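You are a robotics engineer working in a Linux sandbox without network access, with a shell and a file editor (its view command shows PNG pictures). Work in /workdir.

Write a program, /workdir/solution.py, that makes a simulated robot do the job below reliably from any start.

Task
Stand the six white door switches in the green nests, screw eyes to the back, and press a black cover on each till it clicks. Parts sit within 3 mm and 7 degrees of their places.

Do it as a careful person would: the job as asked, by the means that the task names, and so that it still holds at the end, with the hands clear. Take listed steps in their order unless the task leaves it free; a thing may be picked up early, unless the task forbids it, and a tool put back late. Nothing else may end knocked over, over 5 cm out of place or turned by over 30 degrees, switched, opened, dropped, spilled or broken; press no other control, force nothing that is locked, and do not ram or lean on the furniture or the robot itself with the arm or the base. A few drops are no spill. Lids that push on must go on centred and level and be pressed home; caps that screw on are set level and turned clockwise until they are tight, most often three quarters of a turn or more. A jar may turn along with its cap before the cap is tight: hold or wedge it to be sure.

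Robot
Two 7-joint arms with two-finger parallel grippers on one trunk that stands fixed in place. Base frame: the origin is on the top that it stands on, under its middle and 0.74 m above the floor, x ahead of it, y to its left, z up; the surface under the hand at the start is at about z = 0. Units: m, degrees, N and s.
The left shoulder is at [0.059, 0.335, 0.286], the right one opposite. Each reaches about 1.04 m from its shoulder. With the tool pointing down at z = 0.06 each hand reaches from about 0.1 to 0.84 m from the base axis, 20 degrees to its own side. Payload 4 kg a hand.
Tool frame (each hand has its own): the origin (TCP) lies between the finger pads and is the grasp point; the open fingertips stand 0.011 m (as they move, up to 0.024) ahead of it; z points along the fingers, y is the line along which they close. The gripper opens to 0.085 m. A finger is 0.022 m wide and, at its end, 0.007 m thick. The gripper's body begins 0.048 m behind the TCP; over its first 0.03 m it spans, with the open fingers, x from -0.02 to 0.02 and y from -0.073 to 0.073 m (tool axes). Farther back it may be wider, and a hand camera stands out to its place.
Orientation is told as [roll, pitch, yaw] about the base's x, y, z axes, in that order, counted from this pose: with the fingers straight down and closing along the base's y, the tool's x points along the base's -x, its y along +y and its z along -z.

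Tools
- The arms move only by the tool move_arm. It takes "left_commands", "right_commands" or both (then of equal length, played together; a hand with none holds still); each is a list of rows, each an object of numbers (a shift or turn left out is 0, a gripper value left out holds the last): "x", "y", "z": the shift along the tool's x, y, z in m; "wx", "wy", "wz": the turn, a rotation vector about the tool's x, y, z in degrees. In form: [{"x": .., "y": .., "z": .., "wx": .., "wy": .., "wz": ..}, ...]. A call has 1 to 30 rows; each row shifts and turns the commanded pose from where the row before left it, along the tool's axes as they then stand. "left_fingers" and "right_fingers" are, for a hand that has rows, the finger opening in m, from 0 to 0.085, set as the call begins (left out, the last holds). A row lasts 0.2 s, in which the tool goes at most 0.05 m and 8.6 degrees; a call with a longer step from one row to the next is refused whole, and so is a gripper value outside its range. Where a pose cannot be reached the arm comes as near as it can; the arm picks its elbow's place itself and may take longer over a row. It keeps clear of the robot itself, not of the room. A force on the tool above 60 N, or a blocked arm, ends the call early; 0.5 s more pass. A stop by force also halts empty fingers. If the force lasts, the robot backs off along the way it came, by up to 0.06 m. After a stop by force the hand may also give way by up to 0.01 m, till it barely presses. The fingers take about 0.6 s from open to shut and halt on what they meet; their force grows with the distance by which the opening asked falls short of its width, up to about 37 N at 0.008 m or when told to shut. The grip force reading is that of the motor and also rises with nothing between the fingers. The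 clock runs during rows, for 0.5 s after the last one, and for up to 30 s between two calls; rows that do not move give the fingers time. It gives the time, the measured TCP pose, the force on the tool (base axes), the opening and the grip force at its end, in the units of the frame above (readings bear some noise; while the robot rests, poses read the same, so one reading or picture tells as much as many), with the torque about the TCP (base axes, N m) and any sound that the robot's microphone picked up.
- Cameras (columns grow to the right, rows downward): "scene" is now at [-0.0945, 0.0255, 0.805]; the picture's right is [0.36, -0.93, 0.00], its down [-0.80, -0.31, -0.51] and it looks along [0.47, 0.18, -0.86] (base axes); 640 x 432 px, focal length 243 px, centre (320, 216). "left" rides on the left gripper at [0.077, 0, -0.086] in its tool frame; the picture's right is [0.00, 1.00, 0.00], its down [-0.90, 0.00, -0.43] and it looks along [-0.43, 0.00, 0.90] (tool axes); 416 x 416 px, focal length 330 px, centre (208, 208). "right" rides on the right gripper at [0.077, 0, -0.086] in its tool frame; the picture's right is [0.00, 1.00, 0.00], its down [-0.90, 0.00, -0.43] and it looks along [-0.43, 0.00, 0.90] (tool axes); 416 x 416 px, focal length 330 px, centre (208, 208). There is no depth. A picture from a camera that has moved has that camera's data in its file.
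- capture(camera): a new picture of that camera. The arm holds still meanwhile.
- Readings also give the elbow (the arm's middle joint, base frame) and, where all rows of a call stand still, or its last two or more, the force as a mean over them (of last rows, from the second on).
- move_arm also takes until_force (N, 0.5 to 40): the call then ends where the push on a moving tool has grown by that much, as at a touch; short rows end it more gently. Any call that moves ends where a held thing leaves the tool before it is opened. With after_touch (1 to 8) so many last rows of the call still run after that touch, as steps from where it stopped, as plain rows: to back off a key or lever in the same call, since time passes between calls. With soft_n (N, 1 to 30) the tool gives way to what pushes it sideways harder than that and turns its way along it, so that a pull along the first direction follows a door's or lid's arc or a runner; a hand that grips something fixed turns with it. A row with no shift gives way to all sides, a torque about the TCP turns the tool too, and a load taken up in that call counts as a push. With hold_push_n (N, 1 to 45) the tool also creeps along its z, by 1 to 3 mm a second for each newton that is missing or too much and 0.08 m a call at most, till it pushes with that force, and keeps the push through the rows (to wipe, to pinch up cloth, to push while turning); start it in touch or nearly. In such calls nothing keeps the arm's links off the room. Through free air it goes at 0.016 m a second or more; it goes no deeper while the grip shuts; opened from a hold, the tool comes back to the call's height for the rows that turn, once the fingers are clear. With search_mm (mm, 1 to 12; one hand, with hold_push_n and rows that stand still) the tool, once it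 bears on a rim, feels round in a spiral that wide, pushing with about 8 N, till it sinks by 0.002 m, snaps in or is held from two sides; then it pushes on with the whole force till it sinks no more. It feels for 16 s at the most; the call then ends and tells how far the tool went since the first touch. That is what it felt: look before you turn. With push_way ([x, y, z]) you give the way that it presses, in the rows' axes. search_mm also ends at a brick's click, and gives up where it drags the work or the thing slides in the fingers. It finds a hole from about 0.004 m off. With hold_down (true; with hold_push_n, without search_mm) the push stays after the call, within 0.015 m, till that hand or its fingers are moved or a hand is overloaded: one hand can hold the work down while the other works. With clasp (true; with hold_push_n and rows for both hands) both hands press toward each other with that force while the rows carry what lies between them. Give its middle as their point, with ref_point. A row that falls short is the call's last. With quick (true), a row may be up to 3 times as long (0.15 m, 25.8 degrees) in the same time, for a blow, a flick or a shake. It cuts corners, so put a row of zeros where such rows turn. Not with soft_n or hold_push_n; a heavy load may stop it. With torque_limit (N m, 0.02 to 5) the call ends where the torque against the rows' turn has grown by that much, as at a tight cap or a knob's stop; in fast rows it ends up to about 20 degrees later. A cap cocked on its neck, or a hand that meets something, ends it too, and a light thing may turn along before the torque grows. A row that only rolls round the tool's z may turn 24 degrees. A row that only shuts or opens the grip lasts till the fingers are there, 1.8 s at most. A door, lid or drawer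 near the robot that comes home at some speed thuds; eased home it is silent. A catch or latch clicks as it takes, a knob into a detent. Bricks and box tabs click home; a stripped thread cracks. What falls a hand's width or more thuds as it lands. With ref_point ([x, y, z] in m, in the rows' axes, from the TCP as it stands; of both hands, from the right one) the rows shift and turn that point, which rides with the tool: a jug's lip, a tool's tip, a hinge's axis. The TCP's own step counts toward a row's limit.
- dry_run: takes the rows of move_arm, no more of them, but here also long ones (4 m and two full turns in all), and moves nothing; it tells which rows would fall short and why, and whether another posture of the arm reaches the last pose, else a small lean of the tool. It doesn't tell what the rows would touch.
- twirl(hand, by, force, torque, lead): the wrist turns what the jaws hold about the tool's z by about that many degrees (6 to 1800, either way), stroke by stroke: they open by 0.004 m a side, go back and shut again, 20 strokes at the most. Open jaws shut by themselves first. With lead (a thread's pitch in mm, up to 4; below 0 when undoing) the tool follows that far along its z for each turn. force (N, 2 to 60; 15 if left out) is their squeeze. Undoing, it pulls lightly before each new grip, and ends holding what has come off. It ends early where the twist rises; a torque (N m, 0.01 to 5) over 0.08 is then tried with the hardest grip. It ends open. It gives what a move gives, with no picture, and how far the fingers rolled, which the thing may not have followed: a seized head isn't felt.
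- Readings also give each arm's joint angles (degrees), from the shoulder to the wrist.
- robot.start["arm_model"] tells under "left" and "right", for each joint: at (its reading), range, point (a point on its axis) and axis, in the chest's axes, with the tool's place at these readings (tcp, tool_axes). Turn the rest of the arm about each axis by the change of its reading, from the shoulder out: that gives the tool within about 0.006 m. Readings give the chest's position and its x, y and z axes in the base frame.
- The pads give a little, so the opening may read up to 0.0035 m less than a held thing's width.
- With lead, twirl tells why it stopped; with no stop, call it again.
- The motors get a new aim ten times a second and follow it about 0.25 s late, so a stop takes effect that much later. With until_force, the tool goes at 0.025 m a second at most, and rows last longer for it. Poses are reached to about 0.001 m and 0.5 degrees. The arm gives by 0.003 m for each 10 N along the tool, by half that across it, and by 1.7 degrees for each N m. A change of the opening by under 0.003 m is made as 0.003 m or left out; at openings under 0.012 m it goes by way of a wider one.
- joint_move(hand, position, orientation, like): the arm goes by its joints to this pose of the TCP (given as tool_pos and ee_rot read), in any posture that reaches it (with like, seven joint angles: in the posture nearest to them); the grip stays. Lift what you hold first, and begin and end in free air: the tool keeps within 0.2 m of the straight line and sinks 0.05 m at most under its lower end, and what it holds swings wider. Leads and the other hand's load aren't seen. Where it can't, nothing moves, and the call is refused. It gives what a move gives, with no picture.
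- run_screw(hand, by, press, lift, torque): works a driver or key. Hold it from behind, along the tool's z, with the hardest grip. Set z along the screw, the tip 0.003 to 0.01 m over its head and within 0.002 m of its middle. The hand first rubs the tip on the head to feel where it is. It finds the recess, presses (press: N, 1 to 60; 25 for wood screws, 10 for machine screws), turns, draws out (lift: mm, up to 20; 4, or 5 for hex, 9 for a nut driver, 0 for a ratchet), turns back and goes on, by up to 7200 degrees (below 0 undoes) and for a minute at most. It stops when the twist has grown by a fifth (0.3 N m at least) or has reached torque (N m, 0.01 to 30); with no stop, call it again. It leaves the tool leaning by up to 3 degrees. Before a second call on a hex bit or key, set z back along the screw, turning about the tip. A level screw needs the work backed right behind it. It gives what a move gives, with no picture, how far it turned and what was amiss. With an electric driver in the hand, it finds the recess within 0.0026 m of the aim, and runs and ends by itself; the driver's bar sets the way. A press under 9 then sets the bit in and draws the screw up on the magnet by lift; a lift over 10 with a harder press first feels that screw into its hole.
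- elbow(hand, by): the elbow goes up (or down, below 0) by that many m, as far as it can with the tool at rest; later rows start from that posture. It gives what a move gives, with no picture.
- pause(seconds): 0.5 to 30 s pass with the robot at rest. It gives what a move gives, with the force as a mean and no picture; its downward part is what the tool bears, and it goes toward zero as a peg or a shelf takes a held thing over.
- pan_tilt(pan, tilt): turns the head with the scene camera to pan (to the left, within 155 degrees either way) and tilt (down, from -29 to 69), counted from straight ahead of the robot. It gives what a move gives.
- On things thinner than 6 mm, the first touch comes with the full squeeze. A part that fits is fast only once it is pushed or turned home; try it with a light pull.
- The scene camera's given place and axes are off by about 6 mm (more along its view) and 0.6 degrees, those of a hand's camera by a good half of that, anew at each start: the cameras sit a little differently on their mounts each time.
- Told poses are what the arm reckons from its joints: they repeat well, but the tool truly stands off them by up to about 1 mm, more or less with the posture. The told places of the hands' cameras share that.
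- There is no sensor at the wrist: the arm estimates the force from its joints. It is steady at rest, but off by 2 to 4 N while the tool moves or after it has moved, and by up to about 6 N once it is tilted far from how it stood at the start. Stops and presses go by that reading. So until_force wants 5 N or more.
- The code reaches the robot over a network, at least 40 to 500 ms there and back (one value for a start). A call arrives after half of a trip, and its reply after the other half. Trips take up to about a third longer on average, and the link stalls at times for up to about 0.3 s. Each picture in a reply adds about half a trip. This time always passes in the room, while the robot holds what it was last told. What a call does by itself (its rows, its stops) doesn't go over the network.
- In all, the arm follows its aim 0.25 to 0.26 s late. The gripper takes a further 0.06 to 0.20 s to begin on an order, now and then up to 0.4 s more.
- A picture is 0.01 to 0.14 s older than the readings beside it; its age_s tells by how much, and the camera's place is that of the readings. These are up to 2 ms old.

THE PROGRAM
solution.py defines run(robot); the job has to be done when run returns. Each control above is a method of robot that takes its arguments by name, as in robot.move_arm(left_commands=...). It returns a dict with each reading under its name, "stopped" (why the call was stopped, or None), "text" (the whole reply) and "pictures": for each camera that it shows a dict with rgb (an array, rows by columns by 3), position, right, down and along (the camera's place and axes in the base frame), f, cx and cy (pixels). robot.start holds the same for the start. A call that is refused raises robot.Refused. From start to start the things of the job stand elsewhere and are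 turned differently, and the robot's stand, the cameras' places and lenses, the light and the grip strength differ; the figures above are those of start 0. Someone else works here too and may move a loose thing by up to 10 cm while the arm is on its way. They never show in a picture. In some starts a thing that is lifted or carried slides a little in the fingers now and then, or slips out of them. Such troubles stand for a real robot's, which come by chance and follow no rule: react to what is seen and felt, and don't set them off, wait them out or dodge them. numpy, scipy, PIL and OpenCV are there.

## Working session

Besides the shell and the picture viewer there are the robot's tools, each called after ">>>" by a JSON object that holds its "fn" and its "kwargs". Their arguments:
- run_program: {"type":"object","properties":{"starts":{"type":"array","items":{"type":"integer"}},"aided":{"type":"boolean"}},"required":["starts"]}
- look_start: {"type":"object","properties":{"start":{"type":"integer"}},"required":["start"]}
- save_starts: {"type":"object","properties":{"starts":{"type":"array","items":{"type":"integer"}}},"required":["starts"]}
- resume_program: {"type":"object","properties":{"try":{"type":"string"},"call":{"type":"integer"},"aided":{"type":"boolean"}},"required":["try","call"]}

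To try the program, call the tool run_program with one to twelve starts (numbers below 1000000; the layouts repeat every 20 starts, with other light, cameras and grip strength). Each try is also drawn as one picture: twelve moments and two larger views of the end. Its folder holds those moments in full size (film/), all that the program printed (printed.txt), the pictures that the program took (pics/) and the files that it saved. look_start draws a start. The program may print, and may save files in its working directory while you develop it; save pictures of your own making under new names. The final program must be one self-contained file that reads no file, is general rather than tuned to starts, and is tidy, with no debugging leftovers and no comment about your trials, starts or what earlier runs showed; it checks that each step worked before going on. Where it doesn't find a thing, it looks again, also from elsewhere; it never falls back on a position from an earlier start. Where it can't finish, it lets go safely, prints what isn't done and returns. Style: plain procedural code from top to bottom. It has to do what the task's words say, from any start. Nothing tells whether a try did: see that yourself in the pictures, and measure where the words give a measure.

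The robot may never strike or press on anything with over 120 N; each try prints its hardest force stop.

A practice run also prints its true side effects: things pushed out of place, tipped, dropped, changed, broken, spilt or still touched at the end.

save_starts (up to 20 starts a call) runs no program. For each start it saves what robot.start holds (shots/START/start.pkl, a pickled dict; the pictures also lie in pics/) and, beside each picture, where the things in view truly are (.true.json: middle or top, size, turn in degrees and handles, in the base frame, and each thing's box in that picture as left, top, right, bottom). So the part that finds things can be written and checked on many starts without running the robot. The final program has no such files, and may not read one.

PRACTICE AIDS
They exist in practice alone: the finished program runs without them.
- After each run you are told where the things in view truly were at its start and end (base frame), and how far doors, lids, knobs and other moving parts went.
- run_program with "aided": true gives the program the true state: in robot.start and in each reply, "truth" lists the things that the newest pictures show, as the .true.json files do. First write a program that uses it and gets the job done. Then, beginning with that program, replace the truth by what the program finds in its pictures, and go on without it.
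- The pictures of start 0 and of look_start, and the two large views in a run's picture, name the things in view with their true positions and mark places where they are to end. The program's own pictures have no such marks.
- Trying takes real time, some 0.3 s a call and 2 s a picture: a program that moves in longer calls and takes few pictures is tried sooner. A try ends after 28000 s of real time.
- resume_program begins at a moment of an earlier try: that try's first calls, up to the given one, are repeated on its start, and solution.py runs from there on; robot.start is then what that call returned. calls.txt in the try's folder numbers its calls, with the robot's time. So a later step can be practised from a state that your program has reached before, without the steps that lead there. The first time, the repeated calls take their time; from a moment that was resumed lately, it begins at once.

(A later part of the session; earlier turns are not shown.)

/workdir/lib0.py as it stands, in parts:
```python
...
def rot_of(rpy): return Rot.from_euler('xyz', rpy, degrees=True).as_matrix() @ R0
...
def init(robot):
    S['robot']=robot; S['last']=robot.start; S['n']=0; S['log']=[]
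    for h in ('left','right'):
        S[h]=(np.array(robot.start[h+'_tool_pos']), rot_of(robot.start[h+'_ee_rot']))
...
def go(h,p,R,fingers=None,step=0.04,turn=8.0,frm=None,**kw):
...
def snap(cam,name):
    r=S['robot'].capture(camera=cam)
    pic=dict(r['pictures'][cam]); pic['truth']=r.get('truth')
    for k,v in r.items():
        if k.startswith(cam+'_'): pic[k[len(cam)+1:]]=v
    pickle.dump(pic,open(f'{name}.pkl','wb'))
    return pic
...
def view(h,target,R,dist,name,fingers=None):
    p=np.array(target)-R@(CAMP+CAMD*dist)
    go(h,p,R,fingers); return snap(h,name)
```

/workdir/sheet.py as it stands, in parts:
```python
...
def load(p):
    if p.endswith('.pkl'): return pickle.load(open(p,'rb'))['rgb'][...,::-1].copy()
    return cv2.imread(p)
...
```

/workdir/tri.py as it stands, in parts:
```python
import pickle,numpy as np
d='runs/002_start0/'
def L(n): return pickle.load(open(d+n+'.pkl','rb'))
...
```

View /workdir/v/a.png

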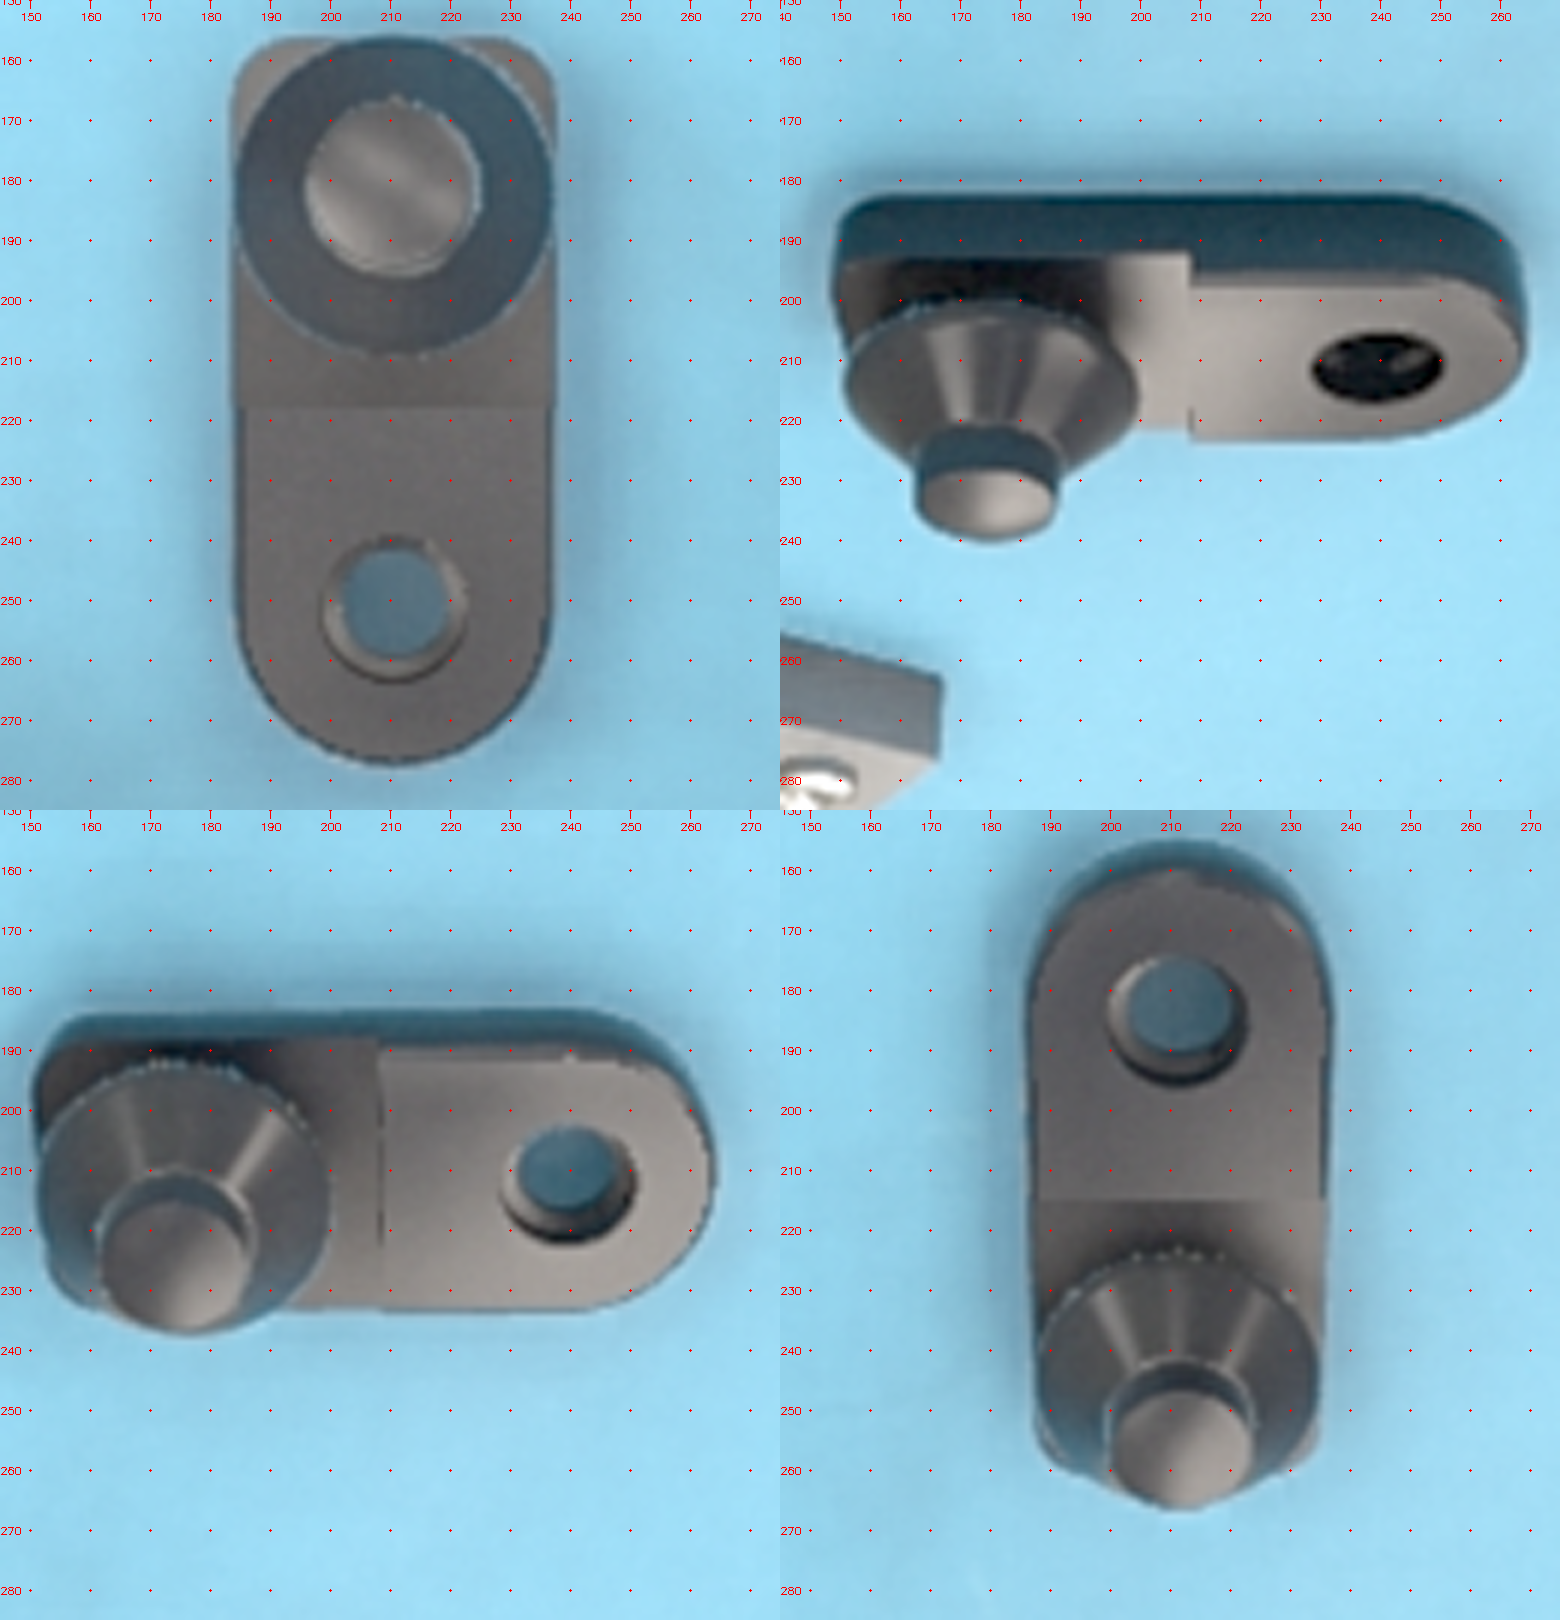

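```bash
cd /workdir; cat > geo.py <<'EOF'
import math
import cv2
import numpy as np
from scipy.spatial.transform import Rotation

def turn(x=0.0, y=0.0, z=0.0):
    return Rotation.from_euler("xyz", [x, y, z], degrees=True).as_matrix()

def frame(place=(0, 0, 0), axes=None):
    T = np.eye(4)
    T[:3, 3] = place
    if axes is not None:
        T[:3, :3] = axes
    return T

def inv(T):
    return frame(-T[:3, :3].T @ T[:3, 3], T[:3, :3].T)

def apply(T, points):
    return np.asarray(points, float) @ T[:3, :3].T + T[:3, 3]

def nudge(v):
    return frame(v[:3], Rotation.from_rotvec(v[3:], degrees=True).as_matrix())

def gap(A, B):
    D = inv(A) @ B
    return np.r_[D[:3, 3], Rotation.from_matrix(D[:3, :3]).as_rotvec(degrees=True)]

def rect(x0, x1, half):
    return np.array([[x0, -half], [x1, -half], [x1, half], [x0, half]], float)

def arc(x, y, r, a0=0, a1=345, n=24):
    a = np.radians(np.linspace(a0, a1, n))
    return np.c_[x + r * np.cos(a), y + r * np.sin(a)]

def ring(outline, z):
    return np.c_[outline, np.full(len(outline), float(z))]

def unit(v):
    return v / np.linalg.norm(v, axis=-1, keepdims=True)

def solid(outline, z0, z1, upper=None, show="bts", skip=None):
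    lo, hi = ring(outline, z0), ring(outline if upper is None else upper, z1)
    side = unit(np.cross(np.roll(lo, -1, 0) - lo, hi - lo))
    up = np.array([0, 0, 1.0])
    edges = []
    for i in range(len(lo)):
        j = (i + 1) % len(lo)
        if "b" in show: edges.append((lo[i], lo[j], -up, side[i]))
        if "t" in show: edges.append((hi[i], hi[j], up, side[i]))
        if "s" in show: edges.append((lo[i], hi[i], side[i - 1], side[i]))
    if skip: edges=[e for e in edges if not skip(e[0],e[1])]
    planes = np.r_[np.c_[side, (side * lo).sum(1)], [[0, 0, 1, z1], [0, 0, -1, -z0]]]
    return dict(edges=edges, planes=[planes], corners=[np.r_[lo, hi]])

def mark(outline, z):
    p, up = ring(outline, z), np.array([0, 0, 1.0])
    return dict(edges=[(p[i - 1], p[i], up, up * 0) for i in range(len(p))], planes=[], corners=[])

def moved(piece, T):
    R = T[:3, :3]
    return dict(edges=[(apply(T, a), apply(T, b), R @ m, R @ n) for a, b, m, n in piece["edges"]],
                planes=[np.c_[p[:, :3] @ R.T, p[:, 3] + p[:, :3] @ R.T @ T[:3, 3]] for p in piece["planes"]],
                corners=[apply(T, c) for c in piece["corners"]])

def model(pieces, spacing=1.0, counts=None):
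    rows=[];cs=[]
    for k,(a, b, m, n) in enumerate(e for p in pieces for e in p["edges"]):
        c = max(1, int(round(np.linalg.norm(b - a) / spacing))) if counts is None else counts[k]
        cs.append(c)
        rows += [np.r_[a + (b - a) * (i + 0.5) / c, unit(b - a), m, n] for i in range(c)]
    rows = np.array(rows)
    return dict(at=rows[:, :3], way=rows[:, 3:6], n1=rows[:, 6:9], n2=rows[:, 9:], counts=cs,
                planes=[q for p in pieces for q in p["planes"]], corners=[c for p in pieces for c in p["corners"]])

def hidden(points, eye, planes):
    out = np.zeros(len(points), bool)
    for p in planes:
        room = p[:, 3] - 0.1 - points @ p[:, :3].T
        rate = (eye - points) @ p[:, :3].T
        t = room / np.where(np.abs(rate) < 1e-9, 1e-9, rate)
        enter = np.where(rate < 0, t, -np.inf).max(1)
        leave = np.where(rate >= 0, t, np.inf).min(1)
        out |= (enter < leave) & (leave > 0) & (enter < 1)
    return out

def project(pic, q):
    return q[..., :2] / q[..., 2:] * pic["f"] + [pic["cx"] - 0.5, pic["cy"] - 0.5]

def visible(pic, shape, M, others=()):
    """M: model -> camera. others: (shape, model->camera)"""
    eye = inv(M)[:3, 3]
    look = unit(eye - shape["at"])
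    a, b = (look * shape["n1"]).sum(1), (look * shape["n2"]).sum(1)
    sharp = (shape["n1"] * shape["n2"]).sum(1) < 0.8
    q = apply(M, shape["at"])
    uv = project(pic, q)
    h, w = pic["rgb"].shape[:2]
    ok = ((a * b < 0) | sharp & (np.maximum(a, b) > 0)) & (q[:, 2] > 20) & (uv > 4).all(1) & (uv < [w - 5, h - 5]).all(1)
    ok &= np.abs((look * shape["way"]).sum(1)) < 0.97
    i = np.flatnonzero(ok)
    i = i[~hidden(shape["at"][i], eye, shape["planes"])]
    for other, N in others:
        K = inv(N)
        i = i[~hidden(apply(K, q[i]), K[:3, 3], other["planes"])]
    return i

def find_edges(pic, shape, M, i, reach):
    q = apply(M, shape["at"][i])
    uv = project(pic, q)
    t = unit(project(pic, q + 0.1 * shape["way"][i] @ M[:3, :3].T) - uv)
    n = np.c_[-t[:, 1], t[:, 0]]
    s = np.arange(-reach - 1.5, reach + 1.51, 0.5)
    prof = 0
    for k in (-1, 0, 1):
        g = (uv[:, None] + k * t[:, None] + s[None, :, None] * n[:, None]).astype(np.float32)
        prof = prof + cv2.remap(pic["img"], g[..., 0], g[..., 1], cv2.INTER_CUBIC, borderMode=cv2.BORDER_REPLICATE) / 3
    g = np.linalg.norm(prof[:, 3:] - prof[:, :-3], axis=2)
    s = (s[3:] + s[:-3]) / 2
    peak = (g[:, 1:-1] >= g[:, :-2]) & (g[:, 1:-1] > g[:, 2:])
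    worth = np.sqrt(g[:, 1:-1]) * np.exp(-0.5 * (s[1:-1] / (0.7*reach)) ** 2) * peak
    k = worth.argmax(1) + 1
    r = np.arange(len(i))
    lo, mid, hi = g[r, k - 1], g[r, k], g[r, k + 1]
    off = s[k] + 0.25 * (lo - hi) / np.minimum(lo - 2 * mid + hi, -1e-6)
    weight = np.clip((mid - 3) / 12, 0, 1) * (worth.max(1) > 0)
    off=np.where(weight>0,off,0)
    return uv + off[:, None] * n, n, weight

def prep(p):
    p=dict(p)
    p['img']=cv2.GaussianBlur(p['rgb'].astype(np.float32),(0,0),0.5)
    U,_,V=np.linalg.svd(np.c_[p['right'],p['down'],p['along']])
    p['cam']=frame(np.array(p['position'])*1000,U@V)
    return p

def draw(pic, items, sc=4, box=None, gamma=0.7, others=()):
    im=(255*(pic['rgb'][...,::-1]/255.)**gamma).astype(np.uint8)
    if box is None:
        uv=np.vstack([project(pic,apply(M,s['at'])) for s,M in items]); c=(uv.min(0)+uv.max(0))/2
        box=(int(c[0]-70),int(c[1]-70),int(c[0]+70),int(c[1]+70))
    im=cv2.copyMakeBorder(im,300,300,300,300,0)[box[1]+300:box[3]+300,box[0]+300:box[2]+300]
    im=cv2.resize(im,None,fx=sc,fy=sc,interpolation=cv2.INTER_CUBIC)
    for k,(s,M) in enumerate(items):
        i=visible(pic,s,M,list(others)+[o for j,o in enumerate(items) if j!=k])
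        for u,v in (project(pic,apply(M,s['at'][i]))+0.5-box[:2])*sc-0.5:
            cv2.circle(im,(int(round(u)),int(round(v))),1,[(0,0,255),(0,255,255),(255,0,255)][k%3],-1)
    return im
def tile(ims,cols):
    ims=list(ims)
    while len(ims)%cols: ims.append(np.zeros_like(ims[0]))
    return np.vstack([np.hstack(ims[i:i+cols]) for i in range(0,len(ims),cols)])
EOF
cat > shapes.py <<'EOF'
from geo import *
FIX=dict(px=72.0,py=52.0,nx=16.8,ny=11.4,ix=13.0,iy=8.4,ztop=28.0,zlow=23.0,xlow=28.5,xpin=22.5,rpin=4.1,zpin=35.5,zpl=12.0,
         plx0=-68.0,plx1=80.0,ply=85.0)
def fixture(g):
    P=[solid(rect(g['plx0'],g['plx1'],g['ply']),0,g['zpl'],show='ts')]
    for a in (-.5,.5):
        for b in (-1,0,1):
            T=frame((a*g['px'],b*g['py'],0))
            for p in [solid(rect(-g['nx'],g['nx'],g['ny']),g['zpl'],g['ztop'],skip=lambda p,q:p[0]>0 and q[0]>0 and min(p[2],q[2])<g['ztop']-1),
                      mark(rect(-g['ix'],g['ix'],g['iy']),g['ztop']),
                      solid(rect(g['nx'],g['xlow'],g['ny']),g['zpl'],g['zlow'],skip=lambda p,q:p[0]<g['nx']+1 and q[0]<g['nx']+1),
                      solid(arc(g['xpin'],0,g['rpin']),g['zlow'],g['zpin'],show='t')]:
                P.append(moved(p,T))
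    return P
SW=dict(bx0=-10.8,bx1=10.8,by=6.8,xm=1.3,zn=8.2,zb=5.5,xb=3.8,zf0=24.0,zf1=26.0,fx0=-12.0,fy=8.6,xe=23.0,re=3.1,tx0=-10.5,tx1=9.7,ty=6.8,zt=27.0,xp=-3.8,rp=2.6,zp=38.0,fx1=32.0)
def switch(g):
    mid=lambda p,q: abs(p[0]-g['xm'])<.01 and abs(q[0]-g['xm'])<.01 and max(p[2],q[2])>20
    return [solid(rect(g['bx0'],g['xm'],g['by']),0,g['zf0'],show='bs',skip=mid),
      solid(rect(g['xm'],g['xm']+.02,g['by']),0,g['zb'],show='s',skip=lambda p,q:p[0]>g['xm']+.01),
      solid(rect(g['xb'],g['bx1'],g['by']),g['zb'],g['zf0'],show='bs',skip=lambda p,q:p[0]<g['xb']+1 and q[0]<g['xb']+1 and max(p[2],q[2])>20),
      solid(rect(g['xm'],g['xb'],g['by']),g['zn'],g['zf0'],show=''),
      solid(np.r_[[[g['fx0'],-g['fy']]],arc(g['fx1']-g['fy'],0,g['fy'],-90,90,13),[[g['fx0'],g['fy']]]],g['zf0'],g['zf1']),
      mark(arc(g['xe'],0,g['re'],0,330,12),g['zf1']),
      solid(rect(g['tx0'],g['tx1'],g['ty']),g['zf1'],g['zt'],show='t'),
      solid(arc(g['xp'],0,g['rp'],0,337.5,16),g['zt'],g['zp'])]
CO=dict(x0=-24.5,x1=24.5,y=10.8,rc=4.0,z1=5.5,z2=7.0,xs=0.5,xh=13.5,rh=4.6,xb=-13.5,rb=10.2,zc=10.0,rt=5.6,zk=15.5,rtip=5.3,ztip=19.5)
def cover(g):
    r=g['rc']
    seam=lambda p,q: abs(p[0]-g['xs'])<.01 and abs(q[0]-g['xs'])<.01
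    return [solid(np.r_[arc(g['x0']+r,g['y']-r,r,90,180,5),arc(g['x0']+r,r-g['y'],r,180,270,5),[[g['xs'],-g['y']],[g['xs'],g['y']]]],0,g['z1'],skip=seam),
      solid(np.r_[[[g['xs'],-g['y']]],arc(g['x1']-g['y'],0,g['y'],-90,90,13),[[g['xs'],g['y']]]],0,g['z2'],skip=lambda p,q:seam(p,q) and min(p[2],q[2])<1),
      mark(arc(g['xh'],0,g['rh']),g['z2']),
      solid(arc(g['xb'],0,g['rb']),g['zc'],g['zk'],arc(g['xb'],0,g['rt']),show='bs'),
      solid(arc(g['xb'],0,g['rtip']),g['zk'],g['ztip'],show='ts')]
EOF
cat > shapefit.py <<'EOF'
from shapes import *
from scipy.optimize import least_squares
import pickle
def L(n,d='runs/002_start0/'): return prep(pickle.load(open(d+n+'.pkl','rb')))
def bundle(objs,reaches=(8,5,3,2,1.5,1.5),cal=None,pv=(0.3,0.08),calsig=(3,0.4),occl=None):
    """objs: list of dict(build,g,free,T,dof(6 sigmas world frame),pics)"""
    pics=[];[pics.append(p) for o in objs for p in o['pics'] if not any(p is q for q in pics)]
    c=np.zeros(6) if cal is None else np.array(cal,float); c0=c.copy(); vs=np.zeros((len(pics),6))
    for o in objs: o['v']=np.zeros(6); o['g0']=dict(o['g'])
    idx=lambda p:[k for k,q in enumerate(pics) if q is p][0]
    def pose(o,v): return frame(o['T'][:3,3]+v[:3],nudge(v)[:3,:3]@o['T'][:3,:3])
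    for reach in reaches:
        obs=[]
        for o in objs:
            s=model(o['build'](o['g']),o.get('sp',1.0)); o['s']=s
            o['d']=[]
            for k in o['free']:
                g=dict(o['g']); g[k]+=0.001; o['d'].append((model(o['build'](g),counts=s['counts'])['at']-s['at'])/0.001)
            o['d']=np.array(o['d']).reshape(len(o['free']),len(s['at']),3)
            for p in o['pics']:
                M=inv(p['cam']@nudge(c)@nudge(vs[idx(p)]))@pose(o,o['v'])
                i=visible(p,s,M,occl(p,c) if occl else ())
                if len(i): obs.append((o,p,i)+find_edges(p,s,M,i,reach))
        x0=np.concatenate([c,vs.ravel()]+[np.r_[o['v'],np.zeros(len(o['free']))] for o in objs])
        def unpack(x):
            k=6+vs.size;out={}
            for o in objs: out[id(o)]=(x[k:k+6],x[k+6:k+6+len(o['free'])]);k+=6+len(o['free'])
            return x[:6],x[6:6+vs.size].reshape(-1,6),out
        def res(x):
            cc,vv,oo=unpack(x);R=[]
            for o,p,i,uv,n,w in obs:
                v,dg=oo[id(o)]
                P=o['s']['at'][i]+np.tensordot(dg,o['d'][:,i],1)
                M=inv(p['cam']@nudge(cc)@nudge(vv[idx(p)]))@pose(o,v)
                R.append(((project(p,apply(M,P))-uv)*n).sum(1))
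            pr=[(cc-c0)/np.repeat(calsig,3),(vv/np.repeat(pv,3)).ravel()]
            for o in objs:
                v,dg=oo[id(o)]; pr+= [v/np.array(o['dof']),(dg+np.array([o['g'][k]-o['g0'][k] for k in o['free']]))/2]
            return np.concatenate(R),np.concatenate(pr)
        W=np.concatenate([b[5] for b in obs]); x=x0.copy()
        r,pr=res(x); J=[np.concatenate(res(x+1e-4*e)) for e in np.eye(len(x))]; J=(np.array(J).T-np.r_[r,pr][:,None])/1e-4
        for it in range(6):
            r,pr=res(x); w=np.r_[W/(1+(r/(0.25*reach))**2)**2*0.7,np.ones(len(pr))]
            x=x-np.linalg.solve(J.T@(J*w[:,None]),J.T@(w*np.r_[r,pr]))
        c,vs,oo=unpack(x)
        for o in objs:
            o['v'],dg=oo[id(o)]
            for k,d in zip(o['free'],dg): o['g'][k]+=d
        print('reach',reach,'med',np.median(np.abs(r[W>0])).round(3),'cal',c.round(2))
    for o in objs:
        o['Tf']=pose(o,o['v']); o['s']=model(o['build'](o['g']),o.get('sp',1.0))
        print('pose',o['Tf'][:3,3].round(2),Rotation.from_matrix(o['Tf'][:3,:3]).as_euler('xyz',degrees=True).round(2)); print({k:round(float(v),2) for k,v in o['g'].items()})
        o['M']=[inv(p['cam']@nudge(c)@nudge(vs[idx(p)]))@o['Tf'] for p in o['pics']]
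    print(vs.round(2))
    return c
if __name__=='__main__':
    F=dict(build=fixture,g=dict(FIX),free=[k for k in FIX],T=frame((317.3,126,0)),dof=[9,9,.01,.001,.001,3],pics=[L(f'fix{i}') for i in range(6)],sp=2)
    F['g'].update(ztop=30,zlow=25,zpin=37.5,zpl=15)
    F['dof'][2]=9; F['free'].remove('zpl')
    c=bundle([F],reaches=(10,8,6,5,3,2,1.5,1.5))
    cv2.imwrite('v/a.png',tile([draw(p,[(F['s'],M)],1.5,(0,0,416,416)) for p,M in zip(F['pics'],F['M'])],3))
EOF
time python3 shapefit.py
```

```text
reach 10 med 0.447 cal [ 0.48 -1.12 -4.6   0.29  0.12 -0.02]
reach 8 med 0.268 cal [ 0.78 -1.19 -4.38  0.3   0.1   0.07]
reach 6 med 0.228 cal [ 0.76 -1.2  -4.56  0.29  0.1   0.06]
reach 5 med 0.217 cal [ 0.79 -1.23 -4.6   0.29  0.1   0.07]
reach 3 med 0.204 cal [ 0.77 -1.25 -4.58  0.28  0.11  0.04]
reach 2 med 0.193 cal [ 0.69 -1.29 -4.61  0.27  0.16 -0.01]
reach 1.5 med 0.19 cal [ 0.64 -1.31 -4.58  0.26  0.18 -0.04]
reach 1.5 med 0.192 cal [ 0.66 -1.32 -4.53  0.27  0.18 -0.04]
pose [316.04 129.08  -5.04] [-0.   -0.    0.06]
{'px': 73.74, 'py': 53.79, 'nx': 17.72, 'ny': 11.96, 'ix': 13.77, 'iy': 8.85, 'ztop': 30.88, 'zlow': 25.77, 'xlow': 29.85, 'xpin': 23.63, 'rpin': 4.24, 'zpin': 39.23, 'zpl': 15.0, 'plx0': -71.11, 'plx1': 79.25, 'ply': 87.1}
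[[-0.08 -0.05  0.26  0.02 -0.02 -0.01]
 [ 0.11 -0.11 -0.04 -0.    0.01 -0.  ]
 [-0.03  0.06 -0.11  0.03 -0.    0.01]
 [-0.01 -0.03  0.04  0.03  0.01  0.  ]
 [ 0.01  0.01 -0.1  -0.03 -0.    0.  ]
 [ 0.    0.11 -0.09 -0.03  0.01 -0.01]]
real	0m9.169s
user	0m9.467s
sys	0m0.202s
```

View /workdir/v/a.png

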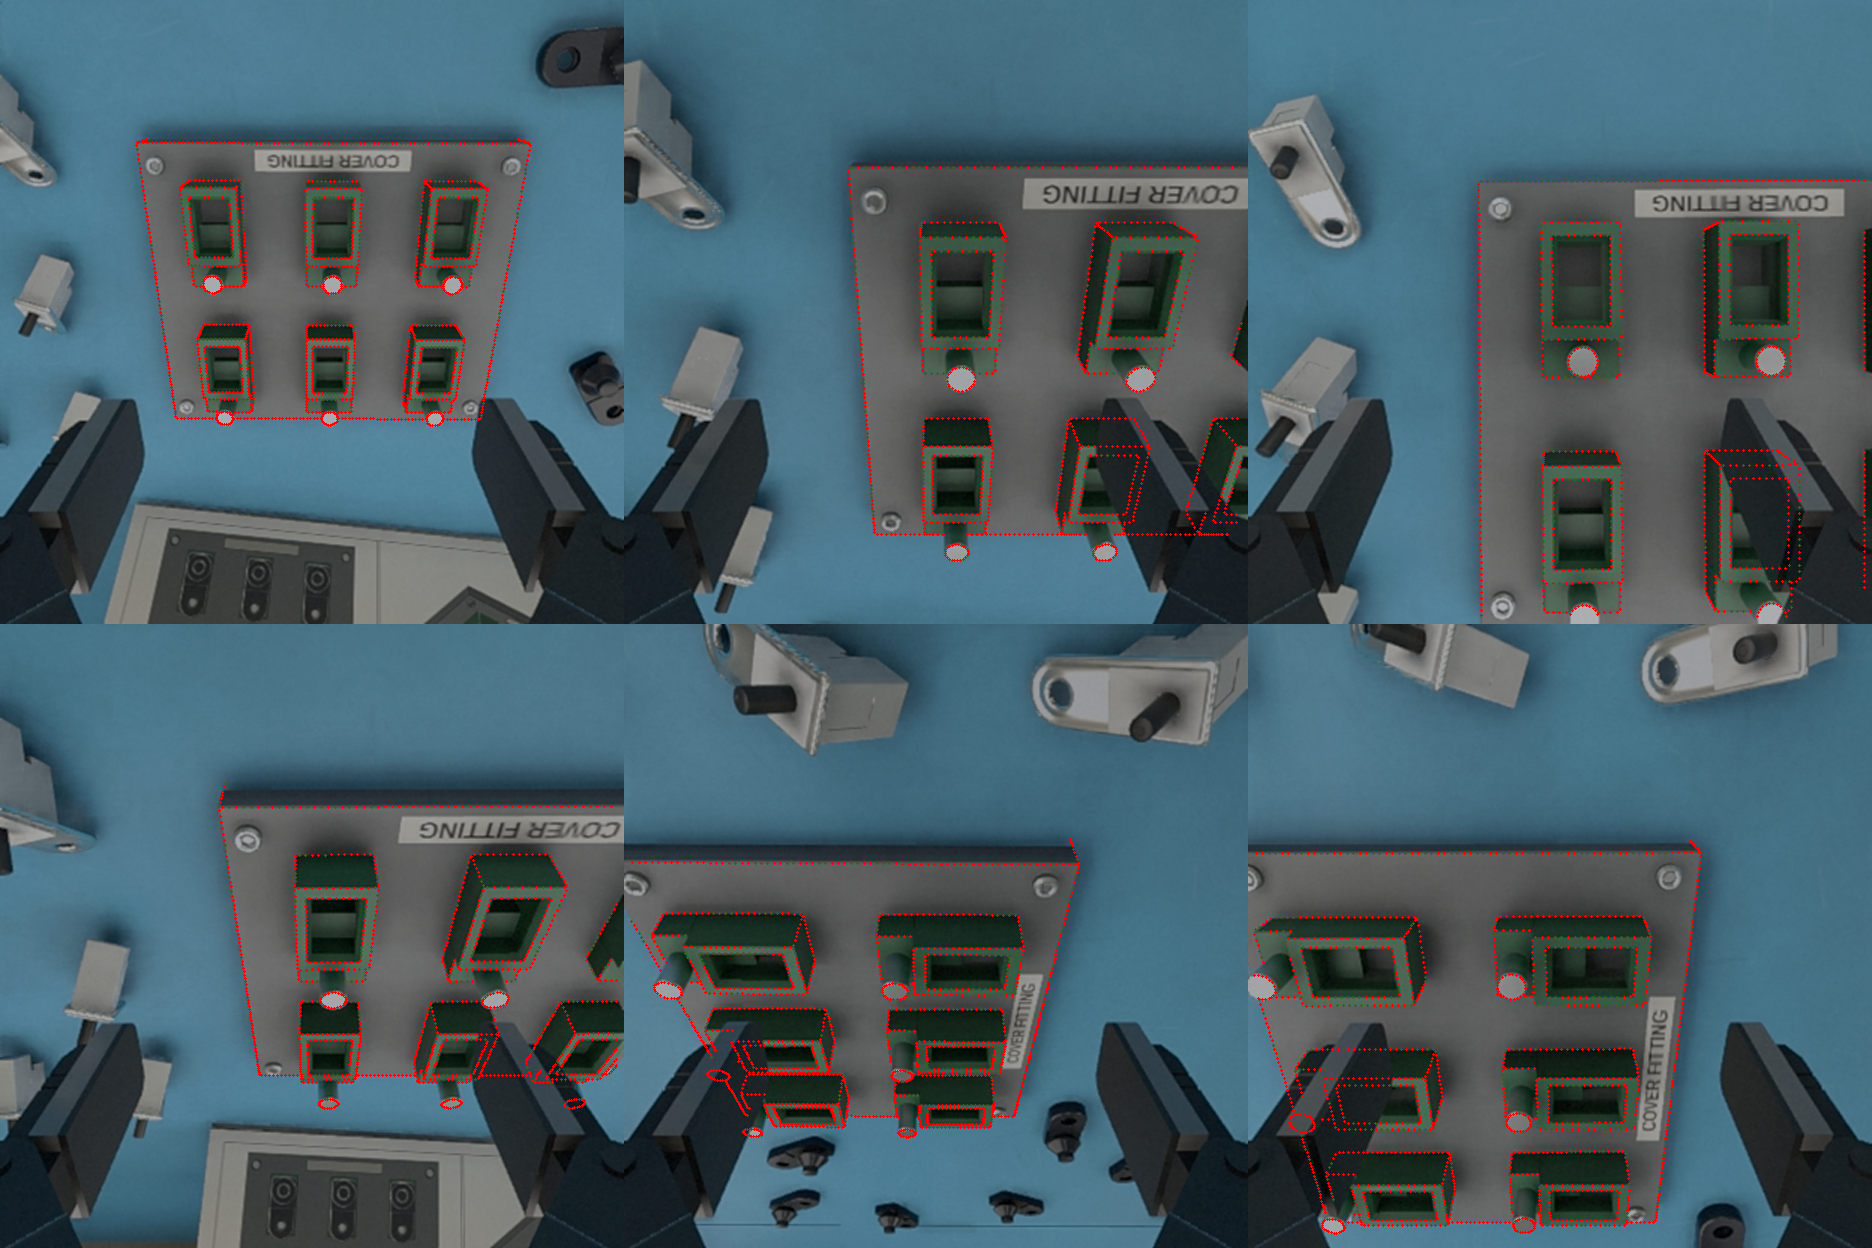

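```bash
cd /workdir; cat > sf2.py <<'EOF'
from shapefit import *
FIX.update({'px': 74, 'py': 54, 'nx': 17.8, 'ny': 12.0, 'ix': 13.8, 'iy': 8.9, 'ztop': 26, 'zlow': 21, 'xlow': 30, 'xpin': 23.7, 'rpin': 4.25, 'zpin': 34.3, 'zpl': 10.0, 'plx0': -71.3, 'plx1': 79.4, 'ply': 87.3})
F=dict(build=fixture,g=dict(FIX),free=[k for k in FIX if k!='zpl'],T=frame((316,129.1,0)),dof=[9,9,9,.001,.001,3],pics=[L(f'fix{i}') for i in range(6)],sp=2)
R=turn(0,43,1)
S=dict(build=switch,g=dict(SW),free=[k for k in SW if k not in('bx1',)],T=frame(np.array([242,-76,8])+R@[-10.3,0,-14],R),dof=[9,9,9,.01,3,3],pics=[L(f'sw{i}') for i in range(7)],sp=0.7)
c=bundle([F,S],reaches=(8,6,5,4,3,2,1.5,1.5),cal=[0.7,-1.3,-4.5,.27,.15,0])
cv2.imwrite('v/a.png',tile([draw(p,[(S['s'],M)],3.3) for p,M in zip(S['pics'],S['M'])],4))
C=dict(build=cover,g=dict(CO),free=[k for k in CO if k not in('x1',)],T=frame((381,287,0),turn(0,0,33)),dof=[9,9,.5,.001,.001,3],pics=[L(f'co{i}') for i in (1,2,3)],sp=0.7)
c=bundle([C],reaches=(10,8,6,5,4,3,2,1.5,1.5))
cv2.imwrite('v/b.png',tile([draw(p,[(C['s'],M)],4) for p,M in zip(C['pics'],C['M'])],3))
EOF
time python3 sf2.py
```

```text
reach 8 med 0.298 cal [ 0.63 -1.06 -5.27  0.3   0.16 -0.01]
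reach 6 med 0.25 cal [ 0.79 -0.99 -5.4   0.29  0.1   0.04]
reach 5 med 0.232 cal [ 0.8  -1.01 -5.44  0.29  0.11  0.04]
reach 4 med 0.222 cal [ 0.8  -1.02 -5.46  0.29  0.11  0.03]
reach 3 med 0.215 cal [ 0.79 -1.04 -5.45  0.29  0.11  0.02]
reach 2 med 0.201 cal [ 0.72 -1.08 -5.51  0.29  0.15 -0.02]
reach 1.5 med 0.194 cal [ 0.67 -1.1  -5.54  0.28  0.17 -0.04]
reach 1.5 med 0.196 cal [ 0.68 -1.09 -5.51  0.29  0.18 -0.04]
pose [3.1620e+02 1.2933e+02 1.5000e-01] [-0.   -0.    0.05]
{'px': 74.07, 'py': 54.02, 'nx': 17.79, 'ny': 12.02, 'ix': 13.83, 'iy': 8.89, 'ztop': 25.96, 'zlow': 20.83, 'xlow': 29.99, 'xpin': 23.74, 'rpin': 4.25, 'zpin': 34.36, 'zpl': 10.0, 'plx0': -71.43, 'plx1': 79.59, 'ply': 87.5}
pose [226.37 -76.69   3.54] [ 0.   43.08  0.64]
{'bx0': -12.1, 'bx1': 10.8, 'by': 6.78, 'xm': 0.34, 'zn': 8.2, 'zb': 6.44, 'xb': 3.39, 'zf0': 24.58, 'zf1': 26.04, 'fx0': -12.53, 'fy': 8.74, 'xe': 21.85, 're': 3.48, 'tx0': -13.73, 'tx1': 8.37, 'ty': 7.18, 'zt': 27.36, 'xp': -5.18, 'rp': 2.62, 'zp': 38.52, 'fx1': 30.1}
[[ 0.01  0.    0.1  -0.    0.01 -0.  ]
 [ 0.09 -0.14 -0.   -0.    0.   -0.  ]
 [-0.04 -0.03 -0.09  0.04 -0.01  0.  ]
 [-0.03 -0.01  0.09  0.02  0.    0.  ]
 [-0.03  0.   -0.07 -0.03 -0.    0.01]
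 [-0.02  0.04 -0.06 -0.02  0.01 -0.  ]
 [ 0.02  0.06 -0.16 -0.01  0.    0.01]
 [-0.02  0.01 -0.03  0.   -0.01 -0.02]
 [ 0.02 -0.04  0.03  0.01 -0.    0.  ]
 [ 0.05  0.1   0.01 -0.01  0.02  0.01]
 [-0.04 -0.08  0.03  0.01 -0.01 -0.  ]
 [-0.05  0.04  0.09 -0.   -0.01 -0.  ]
 [ 0.04  0.03  0.06 -0.    0.01 -0.01]]
reach 10 med 1.204 cal [-1.2   5.15 -0.92  2.84 -0.11  0.31]
reach 8 med 0.671 cal [-0.69  2.01  1.76  1.73 -0.12  0.12]
reach 6 med 0.54 cal [-0.5  -0.03  1.39  1.14  0.12  0.23]
reach 5 med 0.368 cal [-0.39 -0.81  0.75  0.9   0.14  0.19]
reach 4 med 0.337 cal [-0.52 -1.    0.91  0.82  0.19  0.18]
reach 3 med 0.309 cal [-0.55 -1.41  1.06  0.63  0.19  0.16]
reach 2 med 0.308 cal [-0.5  -1.87  1.06  0.43  0.17  0.09]
reach 1.5 med 0.292 cal [-0.32 -2.19  0.95  0.28  0.12  0.05]
reach 1.5 med 0.255 cal [-0.23 -2.15  0.74  0.28  0.1   0.06]
pose [3.8190e+02 2.8805e+02 7.0000e-02] [-0.  -0.  33.4]
{'x0': -25.48, 'x1': 24.5, 'y': 10.91, 'rc': 4.38, 'z1': 0.03, 'z2': 3.0, 'xs': 0.18, 'xh': 13.58, 'rh': 3.75, 'xb': -13.84, 'rb': 10.39, 'zc': 8.63, 'rt': 5.41, 'zk': 15.36, 'rtip': 4.99, 'ztip': 18.4}
[[-0.03 -0.03  0.05  0.01 -0.   -0.  ]
 [ 0.07 -0.   -0.04 -0.    0.01 -0.  ]
 [-0.04  0.01  0.    0.   -0.01  0.01]]
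real	0m20.699s
user	0m22.801s
sys	0m0.196s
```

View /workdir/v/a.png

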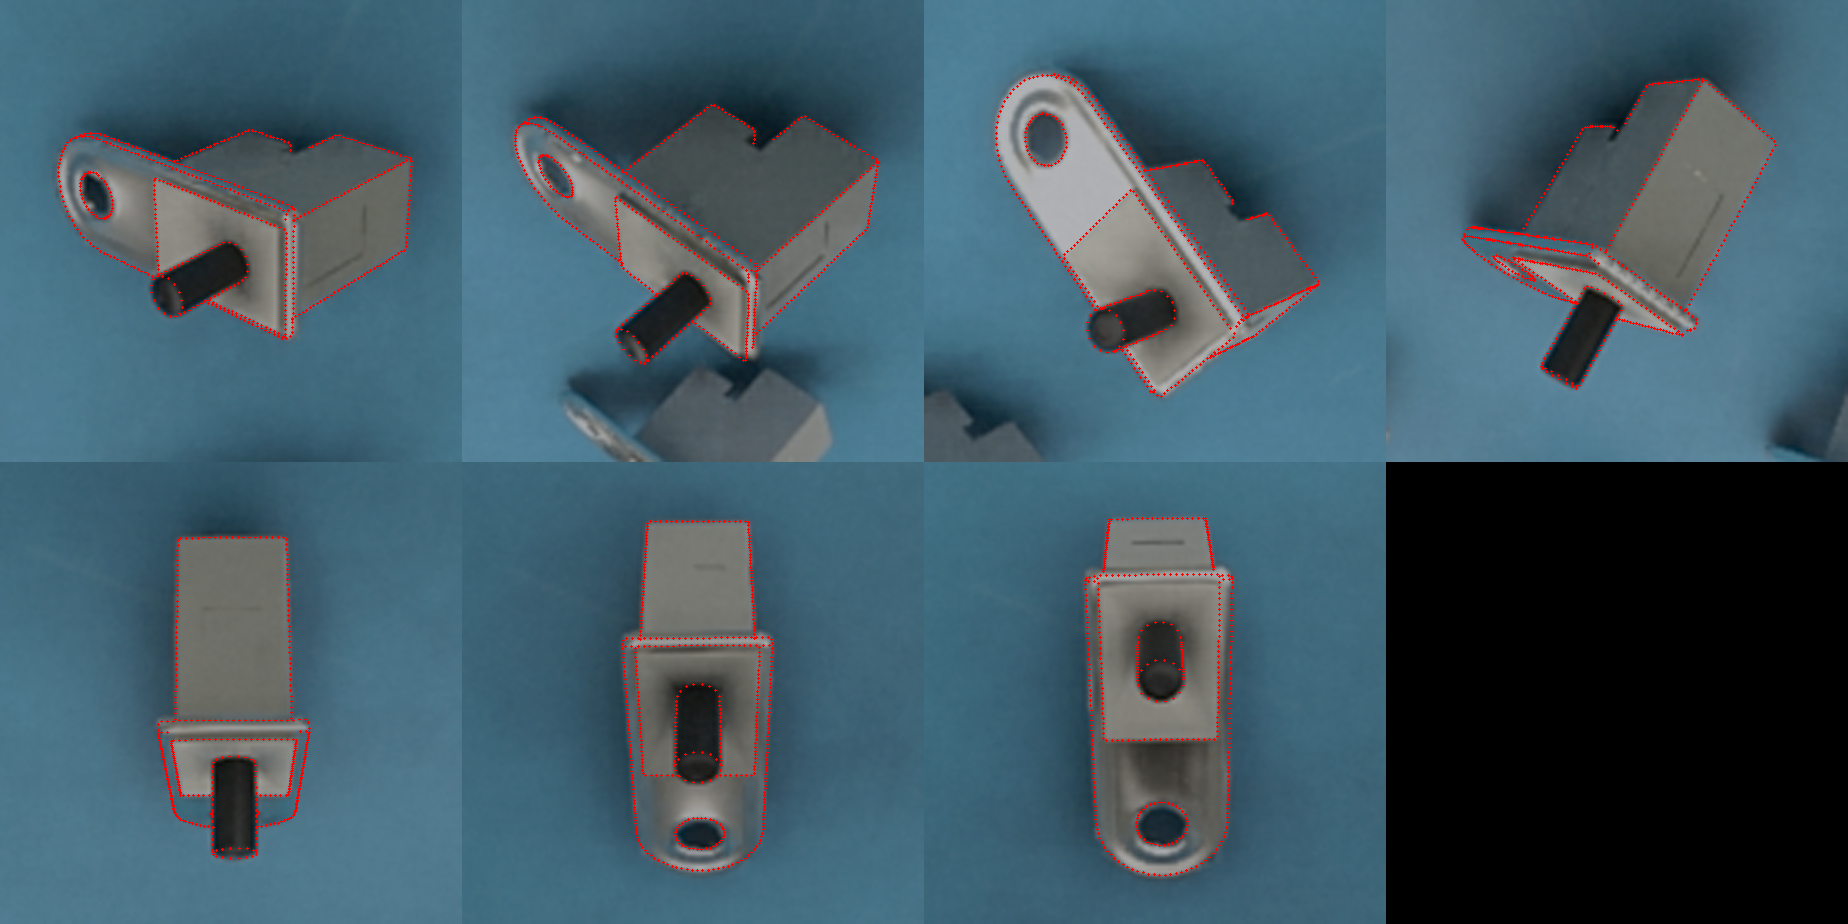

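View /workdir/v/b.png

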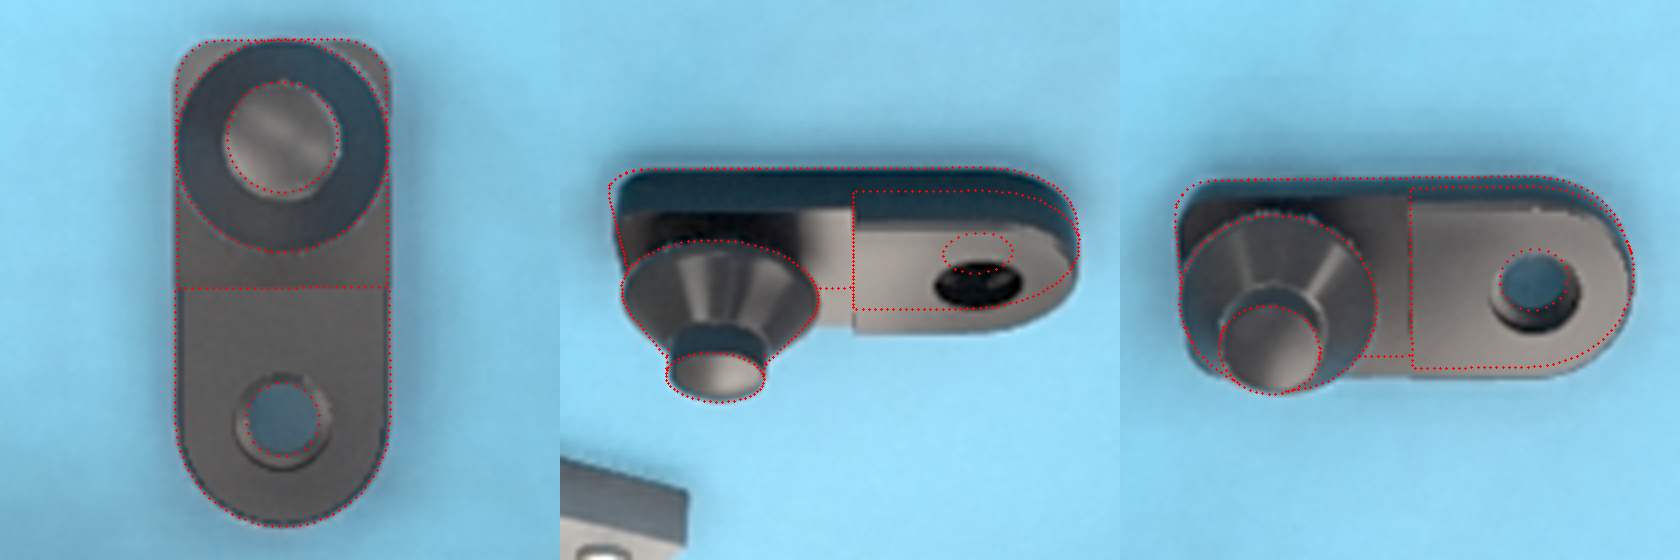

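```bash
cd /workdir; cat lib0.py > solution.py; cat >> solution.py <<'EOF'
def raw(h,rows,f=None,**kw):
    a={h+'_commands':rows}
    if f is not None: a[h+'_fingers']=f
    r=S['robot'].move_arm(**a,**kw); S['last']=r
    print('raw',rows[0],len(rows),kw,'->',r[h+'_tool_pos'],r[h+'_ee_rot'],'F',r[h+'_contact_force'],'w',r[h+'_grip_width'],r[h+'_grasp_force'],r['stopped'],r['t'],extra(r))
    return r
def extra(r):
    return {k:v for k,v in r.items() if not k.startswith(('left','right','chest','head')) and k not in('t','stopped','text','pictures','truth')}
def run(robot):
    init(robot)
    h='right'
    go(h,[0.3,-0.05,0.12],rot_of([0,0,0]))
    for d in [0,0,0.0005,0.0005,0.0005,0.001,-0.0005,-0.0005,-0.0005,-0.001,0]:
        raw(h,[dict(x=d)])
    for d in [0.3,0.3,0.3,-0.3,-0.3,-0.3]:
        raw(h,[dict(wz=d)])
    for i in range(3): go(h,[0.3,-0.05,0.12],rot_of([0,0,0]))
    for w in (0.06,0.04,0.03,0.018,0.0):
        raw(h,[dict(x=0)],w); snap(h,f'fing{int(w*1000)}')
    raw(h,[dict(x=0)],0.04)
    r=robot.dry_run(right_commands=[dict(x=0.2,y=0.36),dict(z=0.1)]); print({k:v for k,v in r.items() if k not in('truth','pictures')})
    r=robot.dry_run(right_commands=[dict(wz=-200),dict(z=0.05)]); print({k:v for k,v in r.items() if k not in('truth','pictures')})
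    r=robot.dry_run(right_commands=[dict(wz=200),dict(z=0.05)]); print({k:v for k,v in r.items() if k not in('truth','pictures')})
    # switch
    Rs=Rot.from_euler('xyz',[0,43.08,0.64],degrees=True).as_matrix(); o=np.array([226.37,-76.69,3.54])+Rs@[-0.65,0,0]
    th=33
    Rg=rot_of([0,-th,0]); tip=np.array([0,0,17.8+11*math.sin(math.radians(th))]); pg=tip-Rg@[0,0,24]
    P=(o+Rs@pg)/1000; R=Rs@Rg
    go(h,P-R@[0,0,0.04],R,0.04); snap(h,'g0')
    go(h,P,R,step=0.02); go(h,P,R); snap(h,'g1')
    raw(h,[dict(x=0)],0.0); snap(h,'g2')
    go(h,P+[0,0,0.05],R,step=0.02); snap(h,'g3')
    N=np.array([316.2+37,129.3-54,10.0])
    P=(N+pg)/1000
    go(h,P+[0,0,0.06],Rg); snap(h,'g4')
    go(h,P+[0,0,0.022],Rg); go(h,P+[0,0,0.022],Rg); snap(h,'g5')
    r=go(h,P+[0,0,-0.002],Rg,step=0.005,until_force=8); print(r['text']); snap(h,'g6')
    raw(h,[dict(x=0)],0.032); snap(h,'g7')
    go(h,P+[0,0,0.05],Rg); snap(h,'g8')
    view(h,[0.355,0.075,0.03],rot_of([0,0,0]),0.15,'n0',0.085)
    view(h,[0.355,0.075,0.03],rot_of([0,-20,80]),0.16,'n1',0.085)
    go(h,[0.3,-0.15,0.25],rot_of([0,0,0]))
    h='left'
    go(h,[0.33,0.42,0.27],rot_of([0,0,0]))
    for y in (-90,-180,-270): r=go(h,[0.33,0.35,0.22],rot_of([0,0,y]))
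    print(r['text'])
    view(h,[0.325,0.13,0.02],rot_of([0,0,0]),0.24,'lf0')
    view(h,[0.30,0.15,0.02],rot_of([0,20,0]),0.17,'lf1')
    view(h,[0.30,0.15,0.02],rot_of([0,-20,0]),0.17,'lf2')
    view(h,[0.30,0.15,0.02],rot_of([0,0,90]),0.17,'lf3')
    view(h,[0.30,0.15,0.02],rot_of([0,0,170]),0.17,'lf4')
    view(h,[0.30,0.15,0.02],rot_of([0,0,260]),0.17,'lf5')
    C=[0.381,0.287,0.008]
    view(h,C,rot_of([0,-25,250]),0.14,'lc0')
    view(h,C,rot_of([0,0,170]),0.14,'lc1')
    view(h,C,rot_of([0,-20,123]),0.14,'lc2')
    view(h,C,rot_of([0,-25,70]),0.14,'lc3')
    view(h,C,rot_of([0,-25,33]),0.14,'lc4')
    view(h,C,rot_of([0,0,33]),0.14,'lc5')
EOF
```

```text
(no output)
```

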